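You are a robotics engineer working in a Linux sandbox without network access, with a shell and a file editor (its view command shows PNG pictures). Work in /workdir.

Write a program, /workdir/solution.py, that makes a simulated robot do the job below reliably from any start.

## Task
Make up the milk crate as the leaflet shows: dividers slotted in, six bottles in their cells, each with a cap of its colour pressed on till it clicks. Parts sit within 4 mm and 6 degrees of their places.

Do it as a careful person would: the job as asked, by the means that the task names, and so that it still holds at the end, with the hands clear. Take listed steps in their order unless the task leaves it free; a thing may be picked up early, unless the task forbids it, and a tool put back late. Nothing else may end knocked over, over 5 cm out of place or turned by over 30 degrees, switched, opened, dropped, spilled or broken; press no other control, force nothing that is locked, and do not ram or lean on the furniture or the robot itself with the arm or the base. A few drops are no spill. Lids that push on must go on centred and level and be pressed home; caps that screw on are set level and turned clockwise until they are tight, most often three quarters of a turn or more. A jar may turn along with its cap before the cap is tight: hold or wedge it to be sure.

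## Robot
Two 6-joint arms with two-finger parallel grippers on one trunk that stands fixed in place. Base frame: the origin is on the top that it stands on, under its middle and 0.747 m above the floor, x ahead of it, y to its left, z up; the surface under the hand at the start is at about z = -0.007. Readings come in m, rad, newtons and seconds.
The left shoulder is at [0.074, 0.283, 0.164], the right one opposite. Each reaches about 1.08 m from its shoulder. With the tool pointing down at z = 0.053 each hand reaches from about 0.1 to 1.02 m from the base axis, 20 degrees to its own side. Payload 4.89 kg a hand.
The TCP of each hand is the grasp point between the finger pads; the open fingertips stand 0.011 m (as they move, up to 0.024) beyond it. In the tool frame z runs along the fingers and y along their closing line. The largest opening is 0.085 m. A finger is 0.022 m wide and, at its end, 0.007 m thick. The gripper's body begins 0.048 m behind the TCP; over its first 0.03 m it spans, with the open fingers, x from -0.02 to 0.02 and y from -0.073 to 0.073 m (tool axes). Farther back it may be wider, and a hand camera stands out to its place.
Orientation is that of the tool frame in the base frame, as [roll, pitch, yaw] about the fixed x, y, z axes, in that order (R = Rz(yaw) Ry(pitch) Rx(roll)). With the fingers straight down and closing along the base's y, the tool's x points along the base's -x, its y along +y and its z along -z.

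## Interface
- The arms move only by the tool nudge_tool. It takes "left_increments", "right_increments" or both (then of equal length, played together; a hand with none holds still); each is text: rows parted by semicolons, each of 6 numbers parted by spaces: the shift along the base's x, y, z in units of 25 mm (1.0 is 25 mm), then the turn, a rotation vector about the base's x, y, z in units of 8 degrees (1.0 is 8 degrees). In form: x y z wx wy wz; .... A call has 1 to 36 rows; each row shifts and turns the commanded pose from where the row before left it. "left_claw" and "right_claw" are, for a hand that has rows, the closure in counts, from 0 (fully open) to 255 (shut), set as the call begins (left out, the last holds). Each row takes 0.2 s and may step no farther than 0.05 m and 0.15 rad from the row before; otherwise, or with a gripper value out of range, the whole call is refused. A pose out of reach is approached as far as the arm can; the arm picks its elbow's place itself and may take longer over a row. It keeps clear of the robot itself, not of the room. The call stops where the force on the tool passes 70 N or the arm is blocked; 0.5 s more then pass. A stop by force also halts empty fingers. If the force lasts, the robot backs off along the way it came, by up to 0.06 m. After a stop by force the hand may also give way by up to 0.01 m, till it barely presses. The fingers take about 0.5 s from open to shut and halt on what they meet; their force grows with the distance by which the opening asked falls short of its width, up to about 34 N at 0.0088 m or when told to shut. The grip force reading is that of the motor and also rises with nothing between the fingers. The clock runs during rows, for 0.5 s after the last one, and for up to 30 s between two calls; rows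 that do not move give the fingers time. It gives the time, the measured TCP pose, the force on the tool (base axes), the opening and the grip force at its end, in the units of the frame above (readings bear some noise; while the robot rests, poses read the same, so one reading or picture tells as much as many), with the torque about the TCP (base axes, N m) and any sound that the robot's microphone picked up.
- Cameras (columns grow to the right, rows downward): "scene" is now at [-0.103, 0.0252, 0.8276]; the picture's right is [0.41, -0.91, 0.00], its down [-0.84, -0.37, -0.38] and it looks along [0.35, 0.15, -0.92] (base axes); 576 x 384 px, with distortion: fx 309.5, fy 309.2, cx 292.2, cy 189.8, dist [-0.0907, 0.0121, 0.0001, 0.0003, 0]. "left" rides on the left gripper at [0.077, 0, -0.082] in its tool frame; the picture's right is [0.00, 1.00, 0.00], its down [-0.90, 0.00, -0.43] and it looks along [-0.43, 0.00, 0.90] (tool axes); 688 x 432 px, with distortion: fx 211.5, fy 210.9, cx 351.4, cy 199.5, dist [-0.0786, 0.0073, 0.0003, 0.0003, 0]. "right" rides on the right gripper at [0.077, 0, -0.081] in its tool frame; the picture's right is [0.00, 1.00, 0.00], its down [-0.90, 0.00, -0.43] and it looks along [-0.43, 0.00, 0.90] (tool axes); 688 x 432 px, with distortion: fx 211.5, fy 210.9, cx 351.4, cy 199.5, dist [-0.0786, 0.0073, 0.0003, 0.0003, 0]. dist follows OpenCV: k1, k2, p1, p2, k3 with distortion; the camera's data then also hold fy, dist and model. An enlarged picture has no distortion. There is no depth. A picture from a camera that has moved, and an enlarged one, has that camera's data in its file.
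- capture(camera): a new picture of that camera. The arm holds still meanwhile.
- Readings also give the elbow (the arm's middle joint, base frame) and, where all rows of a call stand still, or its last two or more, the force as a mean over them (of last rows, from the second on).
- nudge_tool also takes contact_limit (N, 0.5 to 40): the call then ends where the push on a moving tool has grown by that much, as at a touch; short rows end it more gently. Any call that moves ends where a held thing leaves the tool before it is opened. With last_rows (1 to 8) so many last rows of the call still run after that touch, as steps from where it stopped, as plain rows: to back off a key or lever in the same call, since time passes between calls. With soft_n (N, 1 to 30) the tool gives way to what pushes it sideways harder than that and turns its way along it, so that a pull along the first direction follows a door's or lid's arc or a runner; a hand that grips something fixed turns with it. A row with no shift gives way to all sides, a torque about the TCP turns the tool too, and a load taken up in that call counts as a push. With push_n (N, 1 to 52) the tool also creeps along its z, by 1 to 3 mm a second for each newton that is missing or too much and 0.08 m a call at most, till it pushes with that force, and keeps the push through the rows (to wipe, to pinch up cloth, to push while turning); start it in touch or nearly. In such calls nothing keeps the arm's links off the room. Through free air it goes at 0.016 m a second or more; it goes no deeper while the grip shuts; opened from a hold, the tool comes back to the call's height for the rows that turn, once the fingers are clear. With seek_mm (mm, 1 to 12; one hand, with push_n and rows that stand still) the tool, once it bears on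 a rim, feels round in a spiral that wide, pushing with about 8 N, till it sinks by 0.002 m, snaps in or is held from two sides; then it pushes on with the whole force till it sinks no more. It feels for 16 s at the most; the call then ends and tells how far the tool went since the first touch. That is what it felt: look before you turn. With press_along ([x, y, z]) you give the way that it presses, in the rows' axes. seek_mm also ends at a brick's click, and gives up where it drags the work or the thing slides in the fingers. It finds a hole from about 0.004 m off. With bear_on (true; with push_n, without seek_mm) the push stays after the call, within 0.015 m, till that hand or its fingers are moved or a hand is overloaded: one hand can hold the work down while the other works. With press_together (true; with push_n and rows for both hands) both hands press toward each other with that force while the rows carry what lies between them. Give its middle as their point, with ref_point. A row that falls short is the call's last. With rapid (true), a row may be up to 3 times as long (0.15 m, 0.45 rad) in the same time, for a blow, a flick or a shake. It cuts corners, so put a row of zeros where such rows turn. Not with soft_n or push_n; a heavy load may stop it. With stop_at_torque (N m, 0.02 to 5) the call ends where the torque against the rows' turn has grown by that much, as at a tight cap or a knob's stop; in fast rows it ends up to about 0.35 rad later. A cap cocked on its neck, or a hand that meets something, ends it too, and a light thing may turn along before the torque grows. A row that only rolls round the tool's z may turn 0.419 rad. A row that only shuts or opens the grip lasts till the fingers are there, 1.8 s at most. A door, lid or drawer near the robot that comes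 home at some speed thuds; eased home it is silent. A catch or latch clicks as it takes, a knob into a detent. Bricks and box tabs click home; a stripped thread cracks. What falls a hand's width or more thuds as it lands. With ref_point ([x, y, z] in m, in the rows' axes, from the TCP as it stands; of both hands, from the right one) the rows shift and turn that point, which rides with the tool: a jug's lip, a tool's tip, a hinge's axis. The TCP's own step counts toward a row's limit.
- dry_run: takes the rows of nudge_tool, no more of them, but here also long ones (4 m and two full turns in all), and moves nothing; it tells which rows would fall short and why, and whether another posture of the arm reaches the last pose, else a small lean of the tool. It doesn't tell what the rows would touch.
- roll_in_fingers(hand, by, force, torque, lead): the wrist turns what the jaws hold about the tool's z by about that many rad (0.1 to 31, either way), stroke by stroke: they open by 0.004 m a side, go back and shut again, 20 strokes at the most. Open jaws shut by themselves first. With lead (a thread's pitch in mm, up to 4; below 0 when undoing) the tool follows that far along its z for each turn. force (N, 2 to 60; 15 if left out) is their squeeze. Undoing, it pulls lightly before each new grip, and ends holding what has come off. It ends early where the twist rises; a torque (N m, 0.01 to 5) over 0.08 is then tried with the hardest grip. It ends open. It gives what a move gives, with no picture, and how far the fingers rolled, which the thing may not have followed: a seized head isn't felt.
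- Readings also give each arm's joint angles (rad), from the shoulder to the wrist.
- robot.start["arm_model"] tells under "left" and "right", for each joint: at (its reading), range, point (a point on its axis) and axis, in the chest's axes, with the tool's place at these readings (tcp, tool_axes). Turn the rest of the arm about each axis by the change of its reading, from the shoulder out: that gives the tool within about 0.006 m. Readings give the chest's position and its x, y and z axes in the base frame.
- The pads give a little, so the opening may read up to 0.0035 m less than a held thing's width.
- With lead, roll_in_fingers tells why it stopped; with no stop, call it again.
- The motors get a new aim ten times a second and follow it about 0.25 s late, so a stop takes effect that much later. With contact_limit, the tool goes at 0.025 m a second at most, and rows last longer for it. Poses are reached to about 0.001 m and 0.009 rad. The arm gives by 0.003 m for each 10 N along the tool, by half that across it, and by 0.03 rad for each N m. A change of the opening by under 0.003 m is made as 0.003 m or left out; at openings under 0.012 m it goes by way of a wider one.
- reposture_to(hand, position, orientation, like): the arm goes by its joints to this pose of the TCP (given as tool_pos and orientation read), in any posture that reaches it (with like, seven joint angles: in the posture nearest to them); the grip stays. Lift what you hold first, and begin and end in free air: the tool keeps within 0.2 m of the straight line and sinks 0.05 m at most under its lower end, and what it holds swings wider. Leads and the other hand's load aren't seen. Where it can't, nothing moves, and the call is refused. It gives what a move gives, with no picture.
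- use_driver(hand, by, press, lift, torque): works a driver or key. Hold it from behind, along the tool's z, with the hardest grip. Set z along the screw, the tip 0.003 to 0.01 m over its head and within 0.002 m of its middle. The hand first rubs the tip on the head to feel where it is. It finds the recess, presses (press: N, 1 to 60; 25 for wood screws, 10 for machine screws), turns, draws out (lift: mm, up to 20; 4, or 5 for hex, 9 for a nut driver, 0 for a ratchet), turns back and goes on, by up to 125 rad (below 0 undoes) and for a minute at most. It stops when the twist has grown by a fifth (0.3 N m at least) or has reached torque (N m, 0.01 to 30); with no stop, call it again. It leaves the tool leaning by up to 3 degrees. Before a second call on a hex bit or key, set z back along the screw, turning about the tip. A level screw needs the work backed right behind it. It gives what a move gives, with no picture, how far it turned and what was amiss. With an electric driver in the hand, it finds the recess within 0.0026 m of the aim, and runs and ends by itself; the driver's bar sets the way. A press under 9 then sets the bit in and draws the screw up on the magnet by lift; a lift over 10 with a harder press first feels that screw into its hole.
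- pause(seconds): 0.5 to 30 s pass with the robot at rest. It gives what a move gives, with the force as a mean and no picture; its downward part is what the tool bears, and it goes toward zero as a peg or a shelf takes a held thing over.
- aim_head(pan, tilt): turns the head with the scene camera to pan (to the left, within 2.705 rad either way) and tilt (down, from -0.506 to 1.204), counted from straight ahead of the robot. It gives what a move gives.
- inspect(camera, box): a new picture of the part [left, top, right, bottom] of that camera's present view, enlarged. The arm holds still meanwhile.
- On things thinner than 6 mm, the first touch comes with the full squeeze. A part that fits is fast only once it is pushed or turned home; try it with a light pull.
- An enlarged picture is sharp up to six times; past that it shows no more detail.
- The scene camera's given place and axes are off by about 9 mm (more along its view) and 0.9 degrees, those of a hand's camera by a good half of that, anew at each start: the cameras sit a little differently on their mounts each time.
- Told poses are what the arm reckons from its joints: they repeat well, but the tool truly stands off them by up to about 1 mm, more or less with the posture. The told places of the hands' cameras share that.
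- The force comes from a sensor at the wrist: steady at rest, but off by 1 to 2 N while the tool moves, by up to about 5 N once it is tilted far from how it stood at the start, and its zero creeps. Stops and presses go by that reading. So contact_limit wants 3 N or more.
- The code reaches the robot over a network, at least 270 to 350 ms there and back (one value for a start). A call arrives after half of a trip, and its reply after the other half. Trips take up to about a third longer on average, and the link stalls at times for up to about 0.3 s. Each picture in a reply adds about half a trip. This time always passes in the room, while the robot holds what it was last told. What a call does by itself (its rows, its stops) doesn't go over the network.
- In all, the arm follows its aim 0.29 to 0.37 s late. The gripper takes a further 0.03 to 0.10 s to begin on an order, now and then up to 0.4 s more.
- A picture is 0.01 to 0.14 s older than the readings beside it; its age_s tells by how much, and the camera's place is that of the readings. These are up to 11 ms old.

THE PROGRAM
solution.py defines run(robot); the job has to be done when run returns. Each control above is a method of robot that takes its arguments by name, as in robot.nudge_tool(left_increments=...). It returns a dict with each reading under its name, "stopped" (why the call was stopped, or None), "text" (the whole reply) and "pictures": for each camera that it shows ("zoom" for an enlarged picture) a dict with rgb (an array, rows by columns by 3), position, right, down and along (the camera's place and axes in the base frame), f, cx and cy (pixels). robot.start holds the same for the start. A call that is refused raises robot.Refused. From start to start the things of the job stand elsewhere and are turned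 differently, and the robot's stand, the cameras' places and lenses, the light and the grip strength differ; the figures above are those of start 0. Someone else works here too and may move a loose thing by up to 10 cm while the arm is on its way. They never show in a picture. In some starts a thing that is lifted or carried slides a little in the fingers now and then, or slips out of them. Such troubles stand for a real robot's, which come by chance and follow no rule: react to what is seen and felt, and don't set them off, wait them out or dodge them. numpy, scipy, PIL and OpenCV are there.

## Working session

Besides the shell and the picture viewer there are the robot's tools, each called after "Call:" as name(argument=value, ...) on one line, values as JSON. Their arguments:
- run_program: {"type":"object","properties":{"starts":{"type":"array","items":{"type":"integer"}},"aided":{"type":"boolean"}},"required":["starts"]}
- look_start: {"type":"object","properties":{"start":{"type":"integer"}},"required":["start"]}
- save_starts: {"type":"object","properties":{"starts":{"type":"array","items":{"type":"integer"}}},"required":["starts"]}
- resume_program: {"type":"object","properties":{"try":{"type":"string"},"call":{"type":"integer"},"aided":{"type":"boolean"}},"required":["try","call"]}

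Start 0 reads:
t: 0.0
left_tool_pos: [0.6122, 0.3396, 0.3416]
left_orientation: [-3.142, 0.0, 3.141]
left_force: [0.0, 0.0, 0.0]
left_torque: [0.0, 0.0, 0.0]
left_finger_gap: 0.0851
left_gripper_force: 0.1
left_joint angles: [-0.098, 0.117, 0.0, 1.461, 1.578, 1.571, -0.098]
left_elbow: [0.1099, 0.4179, 0.586]
right_tool_pos: [0.6534, -0.2818, 0.2723]
right_orientation: [3.141, 0.0, 3.141]
right_force: [0.0, 0.0, 0.0]
right_torque: [0.0, 0.0, 0.0]
right_finger_gap: 0.0851
right_gripper_force: 0.0
right_joint angles: [0.007, 0.255, 0.0, 1.473, 1.728, 1.571, 0.007]
right_elbow: [0.1668, -0.4118, 0.575]
chest position: [-0.0001, -0.0, 0.1639]
chest axes: [[1.0, 0.0, 0.0], [0.0, 1.0, 0.0], [0.0, 0.0, 1.0]]
head pan, tilt: [0.417, 1.178]
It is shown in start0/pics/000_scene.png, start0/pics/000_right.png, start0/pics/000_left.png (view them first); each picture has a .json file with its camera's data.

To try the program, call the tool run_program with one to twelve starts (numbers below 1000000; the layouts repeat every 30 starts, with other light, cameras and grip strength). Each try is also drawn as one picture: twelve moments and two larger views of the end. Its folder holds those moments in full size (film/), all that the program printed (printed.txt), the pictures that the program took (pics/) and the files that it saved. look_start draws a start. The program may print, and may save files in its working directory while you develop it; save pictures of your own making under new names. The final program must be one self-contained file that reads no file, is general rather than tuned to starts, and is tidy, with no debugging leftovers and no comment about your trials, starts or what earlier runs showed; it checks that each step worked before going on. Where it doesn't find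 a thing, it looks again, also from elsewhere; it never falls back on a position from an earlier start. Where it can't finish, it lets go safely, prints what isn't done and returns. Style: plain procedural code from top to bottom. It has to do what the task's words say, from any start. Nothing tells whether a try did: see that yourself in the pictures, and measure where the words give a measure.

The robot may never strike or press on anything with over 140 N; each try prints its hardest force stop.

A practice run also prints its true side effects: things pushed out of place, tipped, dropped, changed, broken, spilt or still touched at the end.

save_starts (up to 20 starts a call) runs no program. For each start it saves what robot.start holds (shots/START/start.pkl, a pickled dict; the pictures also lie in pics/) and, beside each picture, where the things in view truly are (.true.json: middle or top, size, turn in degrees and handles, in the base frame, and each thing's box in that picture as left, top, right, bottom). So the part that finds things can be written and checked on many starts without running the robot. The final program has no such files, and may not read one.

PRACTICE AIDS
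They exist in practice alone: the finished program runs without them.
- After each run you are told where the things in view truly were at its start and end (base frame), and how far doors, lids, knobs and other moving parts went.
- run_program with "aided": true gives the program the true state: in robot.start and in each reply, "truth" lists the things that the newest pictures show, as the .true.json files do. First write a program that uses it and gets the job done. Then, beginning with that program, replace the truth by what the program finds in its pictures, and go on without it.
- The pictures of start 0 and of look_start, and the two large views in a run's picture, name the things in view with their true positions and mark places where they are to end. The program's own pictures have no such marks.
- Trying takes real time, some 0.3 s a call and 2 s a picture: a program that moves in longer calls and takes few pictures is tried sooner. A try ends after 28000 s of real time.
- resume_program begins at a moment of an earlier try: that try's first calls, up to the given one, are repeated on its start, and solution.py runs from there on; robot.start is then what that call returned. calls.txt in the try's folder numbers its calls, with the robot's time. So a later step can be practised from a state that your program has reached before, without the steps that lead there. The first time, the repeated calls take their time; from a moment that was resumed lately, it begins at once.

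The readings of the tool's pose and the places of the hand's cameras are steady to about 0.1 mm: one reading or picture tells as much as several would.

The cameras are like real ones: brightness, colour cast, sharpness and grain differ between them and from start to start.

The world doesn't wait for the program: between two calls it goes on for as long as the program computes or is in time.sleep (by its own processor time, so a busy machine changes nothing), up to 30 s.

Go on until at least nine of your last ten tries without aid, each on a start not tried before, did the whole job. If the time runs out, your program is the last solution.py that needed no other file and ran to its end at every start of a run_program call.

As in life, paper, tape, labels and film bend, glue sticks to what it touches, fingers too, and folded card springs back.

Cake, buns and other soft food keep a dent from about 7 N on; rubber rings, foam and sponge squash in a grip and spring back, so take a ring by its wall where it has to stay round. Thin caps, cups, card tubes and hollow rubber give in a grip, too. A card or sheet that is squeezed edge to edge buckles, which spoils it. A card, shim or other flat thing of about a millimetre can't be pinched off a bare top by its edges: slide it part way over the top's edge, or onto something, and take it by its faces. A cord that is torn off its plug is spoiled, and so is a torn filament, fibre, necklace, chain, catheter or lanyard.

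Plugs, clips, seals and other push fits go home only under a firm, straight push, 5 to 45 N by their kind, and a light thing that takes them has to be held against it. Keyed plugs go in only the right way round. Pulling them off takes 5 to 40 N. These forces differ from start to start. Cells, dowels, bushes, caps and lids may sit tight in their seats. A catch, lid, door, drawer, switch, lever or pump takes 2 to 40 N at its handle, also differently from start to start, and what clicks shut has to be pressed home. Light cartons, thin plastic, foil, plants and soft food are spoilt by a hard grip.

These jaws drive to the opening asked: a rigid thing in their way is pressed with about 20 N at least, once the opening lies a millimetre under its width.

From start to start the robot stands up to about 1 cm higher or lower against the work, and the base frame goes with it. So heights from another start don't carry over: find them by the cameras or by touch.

```bash
cd /workdir; ls -laR . | head -50; cat start0/pics/*.json
```

```text
.:
total 16
drwxr-xr-x  4 agent agent 4096 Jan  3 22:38 .
drwxr-xr-x 22 root  root  4096 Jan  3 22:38 ..
drwxr-xr-x  2 agent agent 4096 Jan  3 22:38 pics
drwxr-xr-x  3 agent agent 4096 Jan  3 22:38 start0

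./pics:
total 8
drwxr-xr-x 2 agent agent 4096 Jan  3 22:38 .
drwxr-xr-x 4 agent agent 4096 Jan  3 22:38 ..

./start0:
total 12
drwxr-xr-x 3 agent agent 4096 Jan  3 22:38 .
drwxr-xr-x 4 agent agent 4096 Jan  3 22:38 ..
drwxr-xr-x 2 agent agent 4096 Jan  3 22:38 pics

./start0/pics:
total 1132
drwxr-xr-x 2 agent agent   4096 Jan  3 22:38 .
drwxr-xr-x 3 agent agent   4096 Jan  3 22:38 ..
-rw-r--r-- 1 agent agent    271 Jan  1  1970 000_left.json
-rw-r--r-- 1 agent agent 436716 Jan  1  1970 000_left.png
-rw-r--r-- 1 agent agent    273 Jan  1  1970 000_right.json
-rw-r--r-- 1 agent agent 357965 Jan  1  1970 000_right.png
-rw-r--r-- 1 agent agent    276 Jan  1  1970 000_scene.json
-rw-r--r-- 1 agent agent 336323 Jan  1  1970 000_scene.png
{"position": [0.5359, 0.3394, 0.4233], "right": [-0.0008, 1.0, 0.0001], "down": [0.9024, 0.0008, 0.431], "along": [0.431, 0.0003, -0.9024], "f": 211.5, "cx": 351.4, "cy": 199.5, "fy": 210.9, "dist": [-0.0786, 0.0073, 0.0003, 0.0003, 0], "model": "radial", "age_s": 0.017}{"position": [0.5767, -0.2819, 0.355], "right": [-0.0014, 1.0, 0.0002], "down": [0.9022, 0.0012, 0.4313], "along": [0.4313, 0.0009, -0.9022], "f": 211.5, "cx": 351.4, "cy": 199.5, "fy": 210.9, "dist": [-0.0786, 0.0073, 0.0003, 0.0003, 0], "model": "radial", "age_s": 0.026}{"position": [-0.103, 0.0252, 0.8276], "right": [0.4051, -0.9143, 0.0], "down": [-0.8449, -0.3744, -0.3821], "along": [0.3493, 0.1548, -0.9241], "f": 309.5, "cx": 292.2, "cy": 189.8, "fy": 309.2, "dist": [-0.0907, 0.0121, 0.0001, 0.0003, 0], "model": "radial", "age_s": 0.033}
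```

View /workdir/start0/pics/000_scene.png

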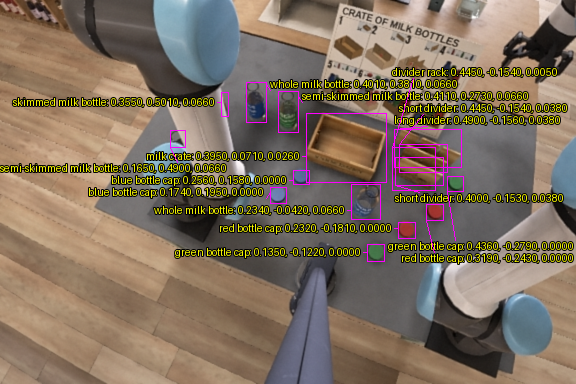

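View /workdir/start0/pics/000_right.png

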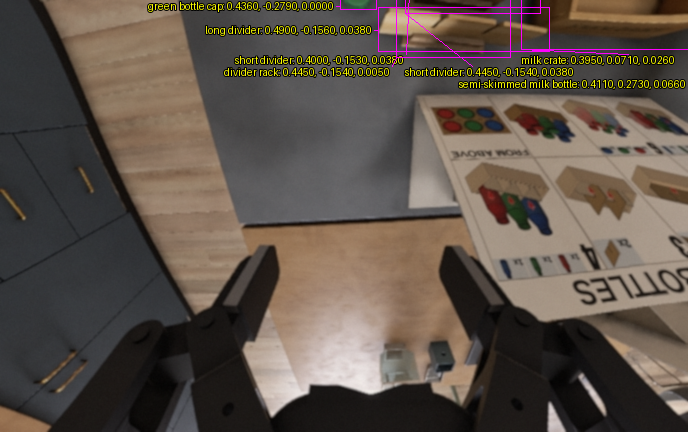

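View /workdir/start0/pics/000_left.png

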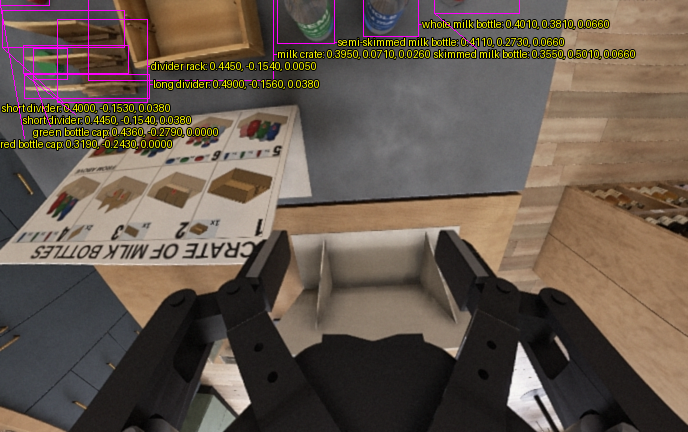

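Call:
save_starts(starts=[0,1,2,3,4,5,6,7,8,9,10,11,12,13,14,15,16,17,18,19])

```text
shots/0: start.pkl, pics/000_scene.true.json, pics/000_right.true.json, pics/000_left.true.json
shots/1: start.pkl, pics/000_scene.true.json, pics/000_right.true.json, pics/000_left.true.json
shots/2: start.pkl, pics/000_scene.true.json, pics/000_right.true.json, pics/000_left.true.json
shots/3: start.pkl, pics/000_scene.true.json, pics/000_right.true.json, pics/000_left.true.json
shots/4: start.pkl, pics/000_scene.true.json, pics/000_right.true.json, pics/000_left.true.json
shots/5: start.pkl, pics/000_scene.true.json, pics/000_right.true.json, pics/000_left.true.json
shots/6: start.pkl, pics/000_scene.true.json, pics/000_right.true.json, pics/000_left.true.json
shots/7: start.pkl, pics/000_scene.true.json, pics/000_right.true.json, pics/000_left.true.json
shots/8: start.pkl, pics/000_scene.true.json, pics/000_right.true.json, pics/000_left.true.json
shots/9: start.pkl, pics/000_scene.true.json, pics/000_right.true.json, pics/000_left.true.json
shots/10: start.pkl, pics/000_scene.true.json, pics/000_right.true.json, pics/000_left.true.json
shots/11: start.pkl, pics/000_scene.true.json, pics/000_right.true.json, pics/000_left.true.json
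shots/12: start.pkl, pics/000_scene.true.json, pics/000_right.true.json, pics/000_left.true.json
shots/13: start.pkl, pics/000_scene.true.json, pics/000_right.true.json, pics/000_left.true.json
shots/14: start.pkl, pics/000_scene.true.json, pics/000_right.true.json, pics/000_left.true.json
shots/15: start.pkl, pics/000_scene.true.json, pics/000_right.true.json, pics/000_left.true.json
shots/16: start.pkl, pics/000_scene.true.json, pics/000_right.true.json, pics/000_left.true.json
shots/17: start.pkl, pics/000_scene.true.json, pics/000_right.true.json, pics/000_left.true.json
start 18: the simulator could not run this start; take another
shots/19: start.pkl, pics/000_scene.true.json, pics/000_right.true.json, pics/000_left.true.json
```

```bash
cd /workdir; ls -R shots | head -40; nproc; free -g; python3 -c "import cv2, scipy, numpy; print(cv2.__version__, scipy.__version__, numpy.__version__)"; pip list 2>/dev/null
```

```text
shots:
0
1
10
11
12
13
14
15
16
17
19
2
3
4
5
6
7
8
9

shots/0:
pics
start.pkl

shots/0/pics:
000_left.json
000_left.png
000_left.true.json
000_right.json
000_right.png
000_right.true.json
000_scene.json
000_scene.png
000_scene.true.json

shots/1:
pics
start.pkl

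2
               total        used        free      shared  buff/cache   available
Mem:               3           0           3           0           0           3
Swap:              0           0           0
4.12.0 1.16.1 2.3.5
```

```bash
cd /workdir; cat shots/0/pics/000_scene.true.json; echo; python3 -c "
import pickle
s=pickle.load(open('shots/0/start.pkl','rb'))
for k,v in s.items():
    if k=='pictures':
        for c,p in v.items(): print(c,{a:(b if a!='rgb' else b.shape) for a,b in p.items()})
    else: print(k,v)
"; python3 --version; python3 -c "import matplotlib" ; python3 -c "import torch"; python3 -c "import sklearn"; which gcc g++ clang
```

```text
{"time_s": 0.0, "things": [{"name": "milk crate", "centre": [0.395, 0.071, 0.026], "size": [0.204, 0.14, 0.066], "yaw": -86.0, "tilt": 0, "foot_top_z": [-0.007, 0.059], "box": [306, 113, 386, 182]}, {"name": "long divider", "centre": [0.49, -0.156, 0.038], "size": [0.186, 0.004, 0.074], "yaw": -92.0, "tilt": 0, "foot_top_z": [0.001, 0.075], "box": [394, 129, 461, 167]}, {"name": "short divider", "centre": [0.4, -0.153, 0.038], "size": [0.122, 0.004, 0.074], "yaw": -92.0, "tilt": 0, "foot_top_z": [0.001, 0.075], "box": [395, 157, 443, 185]}, {"name": "short divider", "centre": [0.445, -0.154, 0.038], "size": [0.122, 0.004, 0.074], "yaw": -92.0, "tilt": 0, "foot_top_z": [0.001, 0.075], "box": [399, 144, 447, 172]}, {"name": "whole milk bottle", "centre": [0.401, 0.381, 0.066], "size": [0.056, 0.056, 0.146], "yaw": -32.0, "tilt": 0, "foot_top_z": [-0.007, 0.139], "box": [246, 82, 266, 122]}, {"name": "whole milk bottle", "centre": [0.234, -0.042, 0.066], "size": [0.056, 0.056, 0.146], "yaw": -14.0, "tilt": 0, "foot_top_z": [-0.007, 0.139], "box": [351, 184, 380, 219]}, {"name": "semi-skimmed milk bottle", "centre":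 [0.411, 0.273, 0.066], "size": [0.056, 0.056, 0.146], "yaw": -160.0, "tilt": 0, "foot_top_z": [-0.007, 0.139], "box": [278, 91, 298, 132]}, {"name": "semi-skimmed milk bottle", "centre": [0.165, 0.49, 0.066], "size": [0.056, 0.056, 0.146], "yaw": 68.0, "tilt": 0, "foot_top_z": [-0.007, 0.139], "box": [170, 130, 185, 147]}, {"name": "skimmed milk bottle", "centre": [0.355, 0.501, 0.066], "size": [0.056, 0.056, 0.146], "yaw": 163.0, "tilt": 0, "foot_top_z": [-0.007, 0.139], "box": [221, 92, 228, 116]}, {"name": "blue bottle cap", "centre": [0.174, 0.195, 0.0], "size": [0.044, 0.044, 0.014], "yaw": -27.0, "tilt": 0, "foot_top_z": [-0.007, 0.007], "box": [270, 187, 286, 203]}, {"name": "blue bottle cap", "centre": [0.256, 0.158, 0.0], "size": [0.044, 0.044, 0.014], "yaw": -173.0, "tilt": 0, "foot_top_z": [-0.007, 0.007], "box": [293, 170, 309, 184]}, {"name": "green bottle cap", "centre": [0.436, -0.279, 0.0], "size": [0.044, 0.044, 0.014], "yaw": -30.0, "tilt": 0, "foot_top_z": [-0.007, 0.007], "box": [447, 176, 463, 191]}, {"name": "green bottle cap", "centre": [0.135, -0.122, 0.0], "size": [0.044, 0.044, 0.014], "yaw": 75.0, "tilt": 0, "foot_top_z": [-0.007, 0.007], "box": [367, 244, 384, 261]}, {"name": "red bottle cap", "centre": [0.232, -0.181, 0.0], "size": [0.044, 0.044, 0.014], "yaw": -94.0, "tilt": 0, "foot_top_z": [-0.007, 0.007], "box": [398, 222, 415, 238]}, {"name": "red bottle cap", "centre": [0.319, -0.243, 0.0], "size": [0.044, 0.044, 0.014], "yaw": 157.0, "tilt": 0, "foot_top_z": [-0.007, 0.007], "box": [426, 204, 443, 220]}, {"name": "divider rack", "centre": [0.445, -0.154, 0.005], "size": [0.12, 0.12, 0.024], "yaw": -92.0, "tilt": 0, "foot_top_z": [-0.007, 0.017], "box": [392, 147, 435, 190]}]}
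stopped None
text t: 0.0
left_tool_pos: [0.6122, 0.3396, 0.3416]
left_orientation: [-3.142, 0.0, 3.141]
left_force: [0.0, 0.0, 0.0]
left_torque: [0.0, 0.0, 0.0]
left_finger_gap: 0.0851
left_gripper_force: 0.1
left_joint angles: [-0.098, 0.117, 0.0, 1.461, 1.578, 1.571, -0.098]
left_elbow: [0.1099, 0.4179, 0.586]
right_tool_pos: [0.6534, -0.2818, 0.2723]
right_orientation: [3.141, 0.0, 3.141]
right_force: [0.0, 0.0, 0.0]
right_torque: [0.0, 0.0, 0.0]
right_finger_gap: 0.0851
right_gripper_force: 0.0
right_joint angles: [0.007, 0.255, 0.0, 1.473, 1.728, 1.571, 0.007]
right_elbow: [0.1668, -0.4118, 0.575]
chest position: [-0.0001, -0.0, 0.1639]
chest axes: [[1.0, 0.0, 0.0], [0.0, 1.0, 0.0], [0.0, 0.0, 1.0]]
head pan, tilt: [0.417, 1.178]
t 0.0
left_tool_pos [0.6122, 0.3396, 0.3416]
left_orientation [-3.142, 0.0, 3.141]
left_force [0.0, 0.0, 0.0]
left_torque [0.0, 0.0, 0.0]
left_finger_gap 0.0851
left_gripper_force 0.1
left_joint angles [-0.098, 0.117, 0.0, 1.461, 1.578, 1.571, -0.098]
left_elbow [0.1099, 0.4179, 0.586]
right_tool_pos [0.6534, -0.2818, 0.2723]
right_orientation [3.141, 0.0, 3.141]
right_force [0.0, 0.0, 0.0]
right_torque [0.0, 0.0, 0.0]
right_finger_gap 0.0851
right_gripper_force 0.0
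right_joint angles [0.007, 0.255, 0.0, 1.473, 1.728, 1.571, 0.007]
right_elbow [0.1668, -0.4118, 0.575]
chest position [-0.0001, -0.0, 0.1639]
chest axes [[1.0, 0.0, 0.0], [0.0, 1.0, 0.0], [0.0, 0.0, 1.0]]
head pan, tilt [0.417, 1.178]
scene {'position': array([-0.103 ,  0.0252,  0.8276]), 'right': array([ 0.4051, -0.9143,  0.    ]), 'down': array([-0.8449, -0.3744, -0.3821]), 'along': array([ 0.3493,  0.1548, -0.9241]), 'f': 309.5, 'cx': 292.2, 'cy': 189.8, 'fy': 309.2, 'dist': array([-0.0907,  0.0121,  0.0001,  0.0003,  0.    ]), 'model': 'radial', 'age_s': 0.033, 'rgb': (384, 576, 3)}
right {'position': array([ 0.5767, -0.2819,  0.355 ]), 'right': array([-1.4e-03,  1.0e+00,  2.0e-04]), 'down': array([0.9022, 0.0012, 0.4313]), 'along': array([ 4.313e-01,  9.000e-04, -9.022e-01]), 'f': 211.5, 'cx': 351.4, 'cy': 199.5, 'fy': 210.9, 'dist': array([-0.0786,  0.0073,  0.0003,  0.0003,  0.    ]), 'model': 'radial', 'age_s': 0.026, 'rgb': (432, 688, 3)}
left {'position': array([0.5359, 0.3394, 0.4233]), 'right': array([-8.e-04,  1.e+00,  1.e-04]), 'down': array([9.024e-01, 8.000e-04, 4.310e-01]), 'along': array([ 4.310e-01,  3.000e-04, -9.024e-01]), 'f': 211.5, 'cx': 351.4, 'cy': 199.5, 'fy': 210.9, 'dist': array([-0.0786,  0.0073,  0.0003,  0.0003,  0.    ]), 'model': 'radial', 'age_s': 0.017, 'rgb': (432, 688, 3)}
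arm_model {'left': {'at': [-0.09809, 0.11676, 0.0, 1.46049, 1.57725, 1.57062, -0.09861], 'range': [[-2.96706, 2.96706], [-1.65806, 1.95477], [0.0, 0.0], [0.03491, 2.86234], [-1.15192, 4.76475], [-2.96706, 2.96706], [-3.05433, 3.05433]], 'point': [[0.06, 0.42, 0.0], [0.0735, 0.2827, 0.0], [0.0735, 0.2827, 0.0], [0.1099, 0.4179, 0.4221], [0.5, 0.4562, 0.4197], [0.5125, 0.3299, 0.4197], [0.612, 0.3396, 0.3197]], 'axis': [[0.0, 0.0, -1.0], [-0.0979, 0.9952, 0.0], [0.0, 0.0, 0.0], [-0.0979, 0.9952, 0.0], [0.0979, -0.9952, 0.0], [0.9952, 0.0979, 0.0], [0.0, 0.0001, 1.0]], 'slides': [False, False, False, False, False, False, False], 'tcp': [0.612, 0.3396, 0.1776], 'tool_axes': [[-1.0, 0.0006, 0.0], [0.0006, 1.0, -0.0001], [0.0, -0.0001, -1.0]]}, 'right': {'at': [0.00681, 0.25429, 0.0, 1.47306, 1.7277, 1.5708, 0.00646], 'range': [[-2.96706, 2.96706], [-1.65806, 1.95477], [0.0, 0.0], [0.03491, 2.86234], [-1.15192, 4.76475], [-2.96706, 2.96706], [-3.05433, 3.05433]], 'point': [[0.06, -0.42, 0.0], [0.0591, -0.282, 0.0], [0.0591, -0.282, 0.0], [0.1669, -0.4123, 0.4114], [0.5541, -0.4096, 0.3502], [0.5532, -0.2826, 0.3502], [0.6532, -0.2819, 0.2502]], 'axis': [[0.0, 0.0, 1.0], [-0.0068, 1.0, 0.0], [0.0, 0.0, 0.0], [-0.0068, 1.0, 0.0], [0.0068, -1.0, 0.0], [-1.0, -0.0068, -0.0003], [0.0003, 0.0, -1.0]], 'slides': [False, False, False, False, False, False, False], 'tcp': [0.6533, -0.2819, 0.1082], 'tool_axes': [[-1.0, -0.0003, -0.0003], [-0.0003, 1.0, 0.0], [0.0003, 0.0, -1.0]]}}
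Python 3.13.15Traceback (most recent call last):
  File "<string>", line 1, in <module>
    import matplotlib
ModuleNotFoundError: No module named 'matplotlib'
Traceback (most recent call last):
  File "<string>", line 1, in <module>
    import torch
ModuleNotFoundError: No module named 'torch'
Traceback (most recent call last):
  File "<string>", line 1, in <module>
    import sklearn
ModuleNotFoundError: No module named 'sklearn'
which: no gcc in (/usr/local/sbin:/usr/local/bin:/usr/sbin:/usr/bin:/sbin:/bin)
which: no g++ in (/usr/local/sbin:/usr/local/bin:/usr/sbin:/usr/bin:/sbin:/bin)
which: no clang in (/usr/local/sbin:/usr/local/bin:/usr/sbin:/usr/bin:/sbin:/bin)
```

Call:
save_starts(starts=[20,21,22,23,24,25,26,27,28,29,48])

```text
shots/20: start.pkl, pics/000_scene.true.json, pics/000_right.true.json, pics/000_left.true.json
shots/21: start.pkl, pics/000_scene.true.json, pics/000_right.true.json, pics/000_left.true.json
shots/22: start.pkl, pics/000_scene.true.json, pics/000_right.true.json, pics/000_left.true.json
shots/23: start.pkl, pics/000_scene.true.json, pics/000_right.true.json, pics/000_left.true.json
shots/24: start.pkl, pics/000_scene.true.json, pics/000_right.true.json, pics/000_left.true.json
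shots/25: start.pkl, pics/000_scene.true.json, pics/000_right.true.json, pics/000_left.true.json
shots/26: start.pkl, pics/000_scene.true.json, pics/000_right.true.json, pics/000_left.true.json
shots/27: start.pkl, pics/000_scene.true.json, pics/000_right.true.json, pics/000_left.true.json
start 28: the simulator could not run this start; take another
shots/29: start.pkl, pics/000_scene.true.json, pics/000_right.true.json, pics/000_left.true.json
start 48: the simulator could not run this start; take another
```

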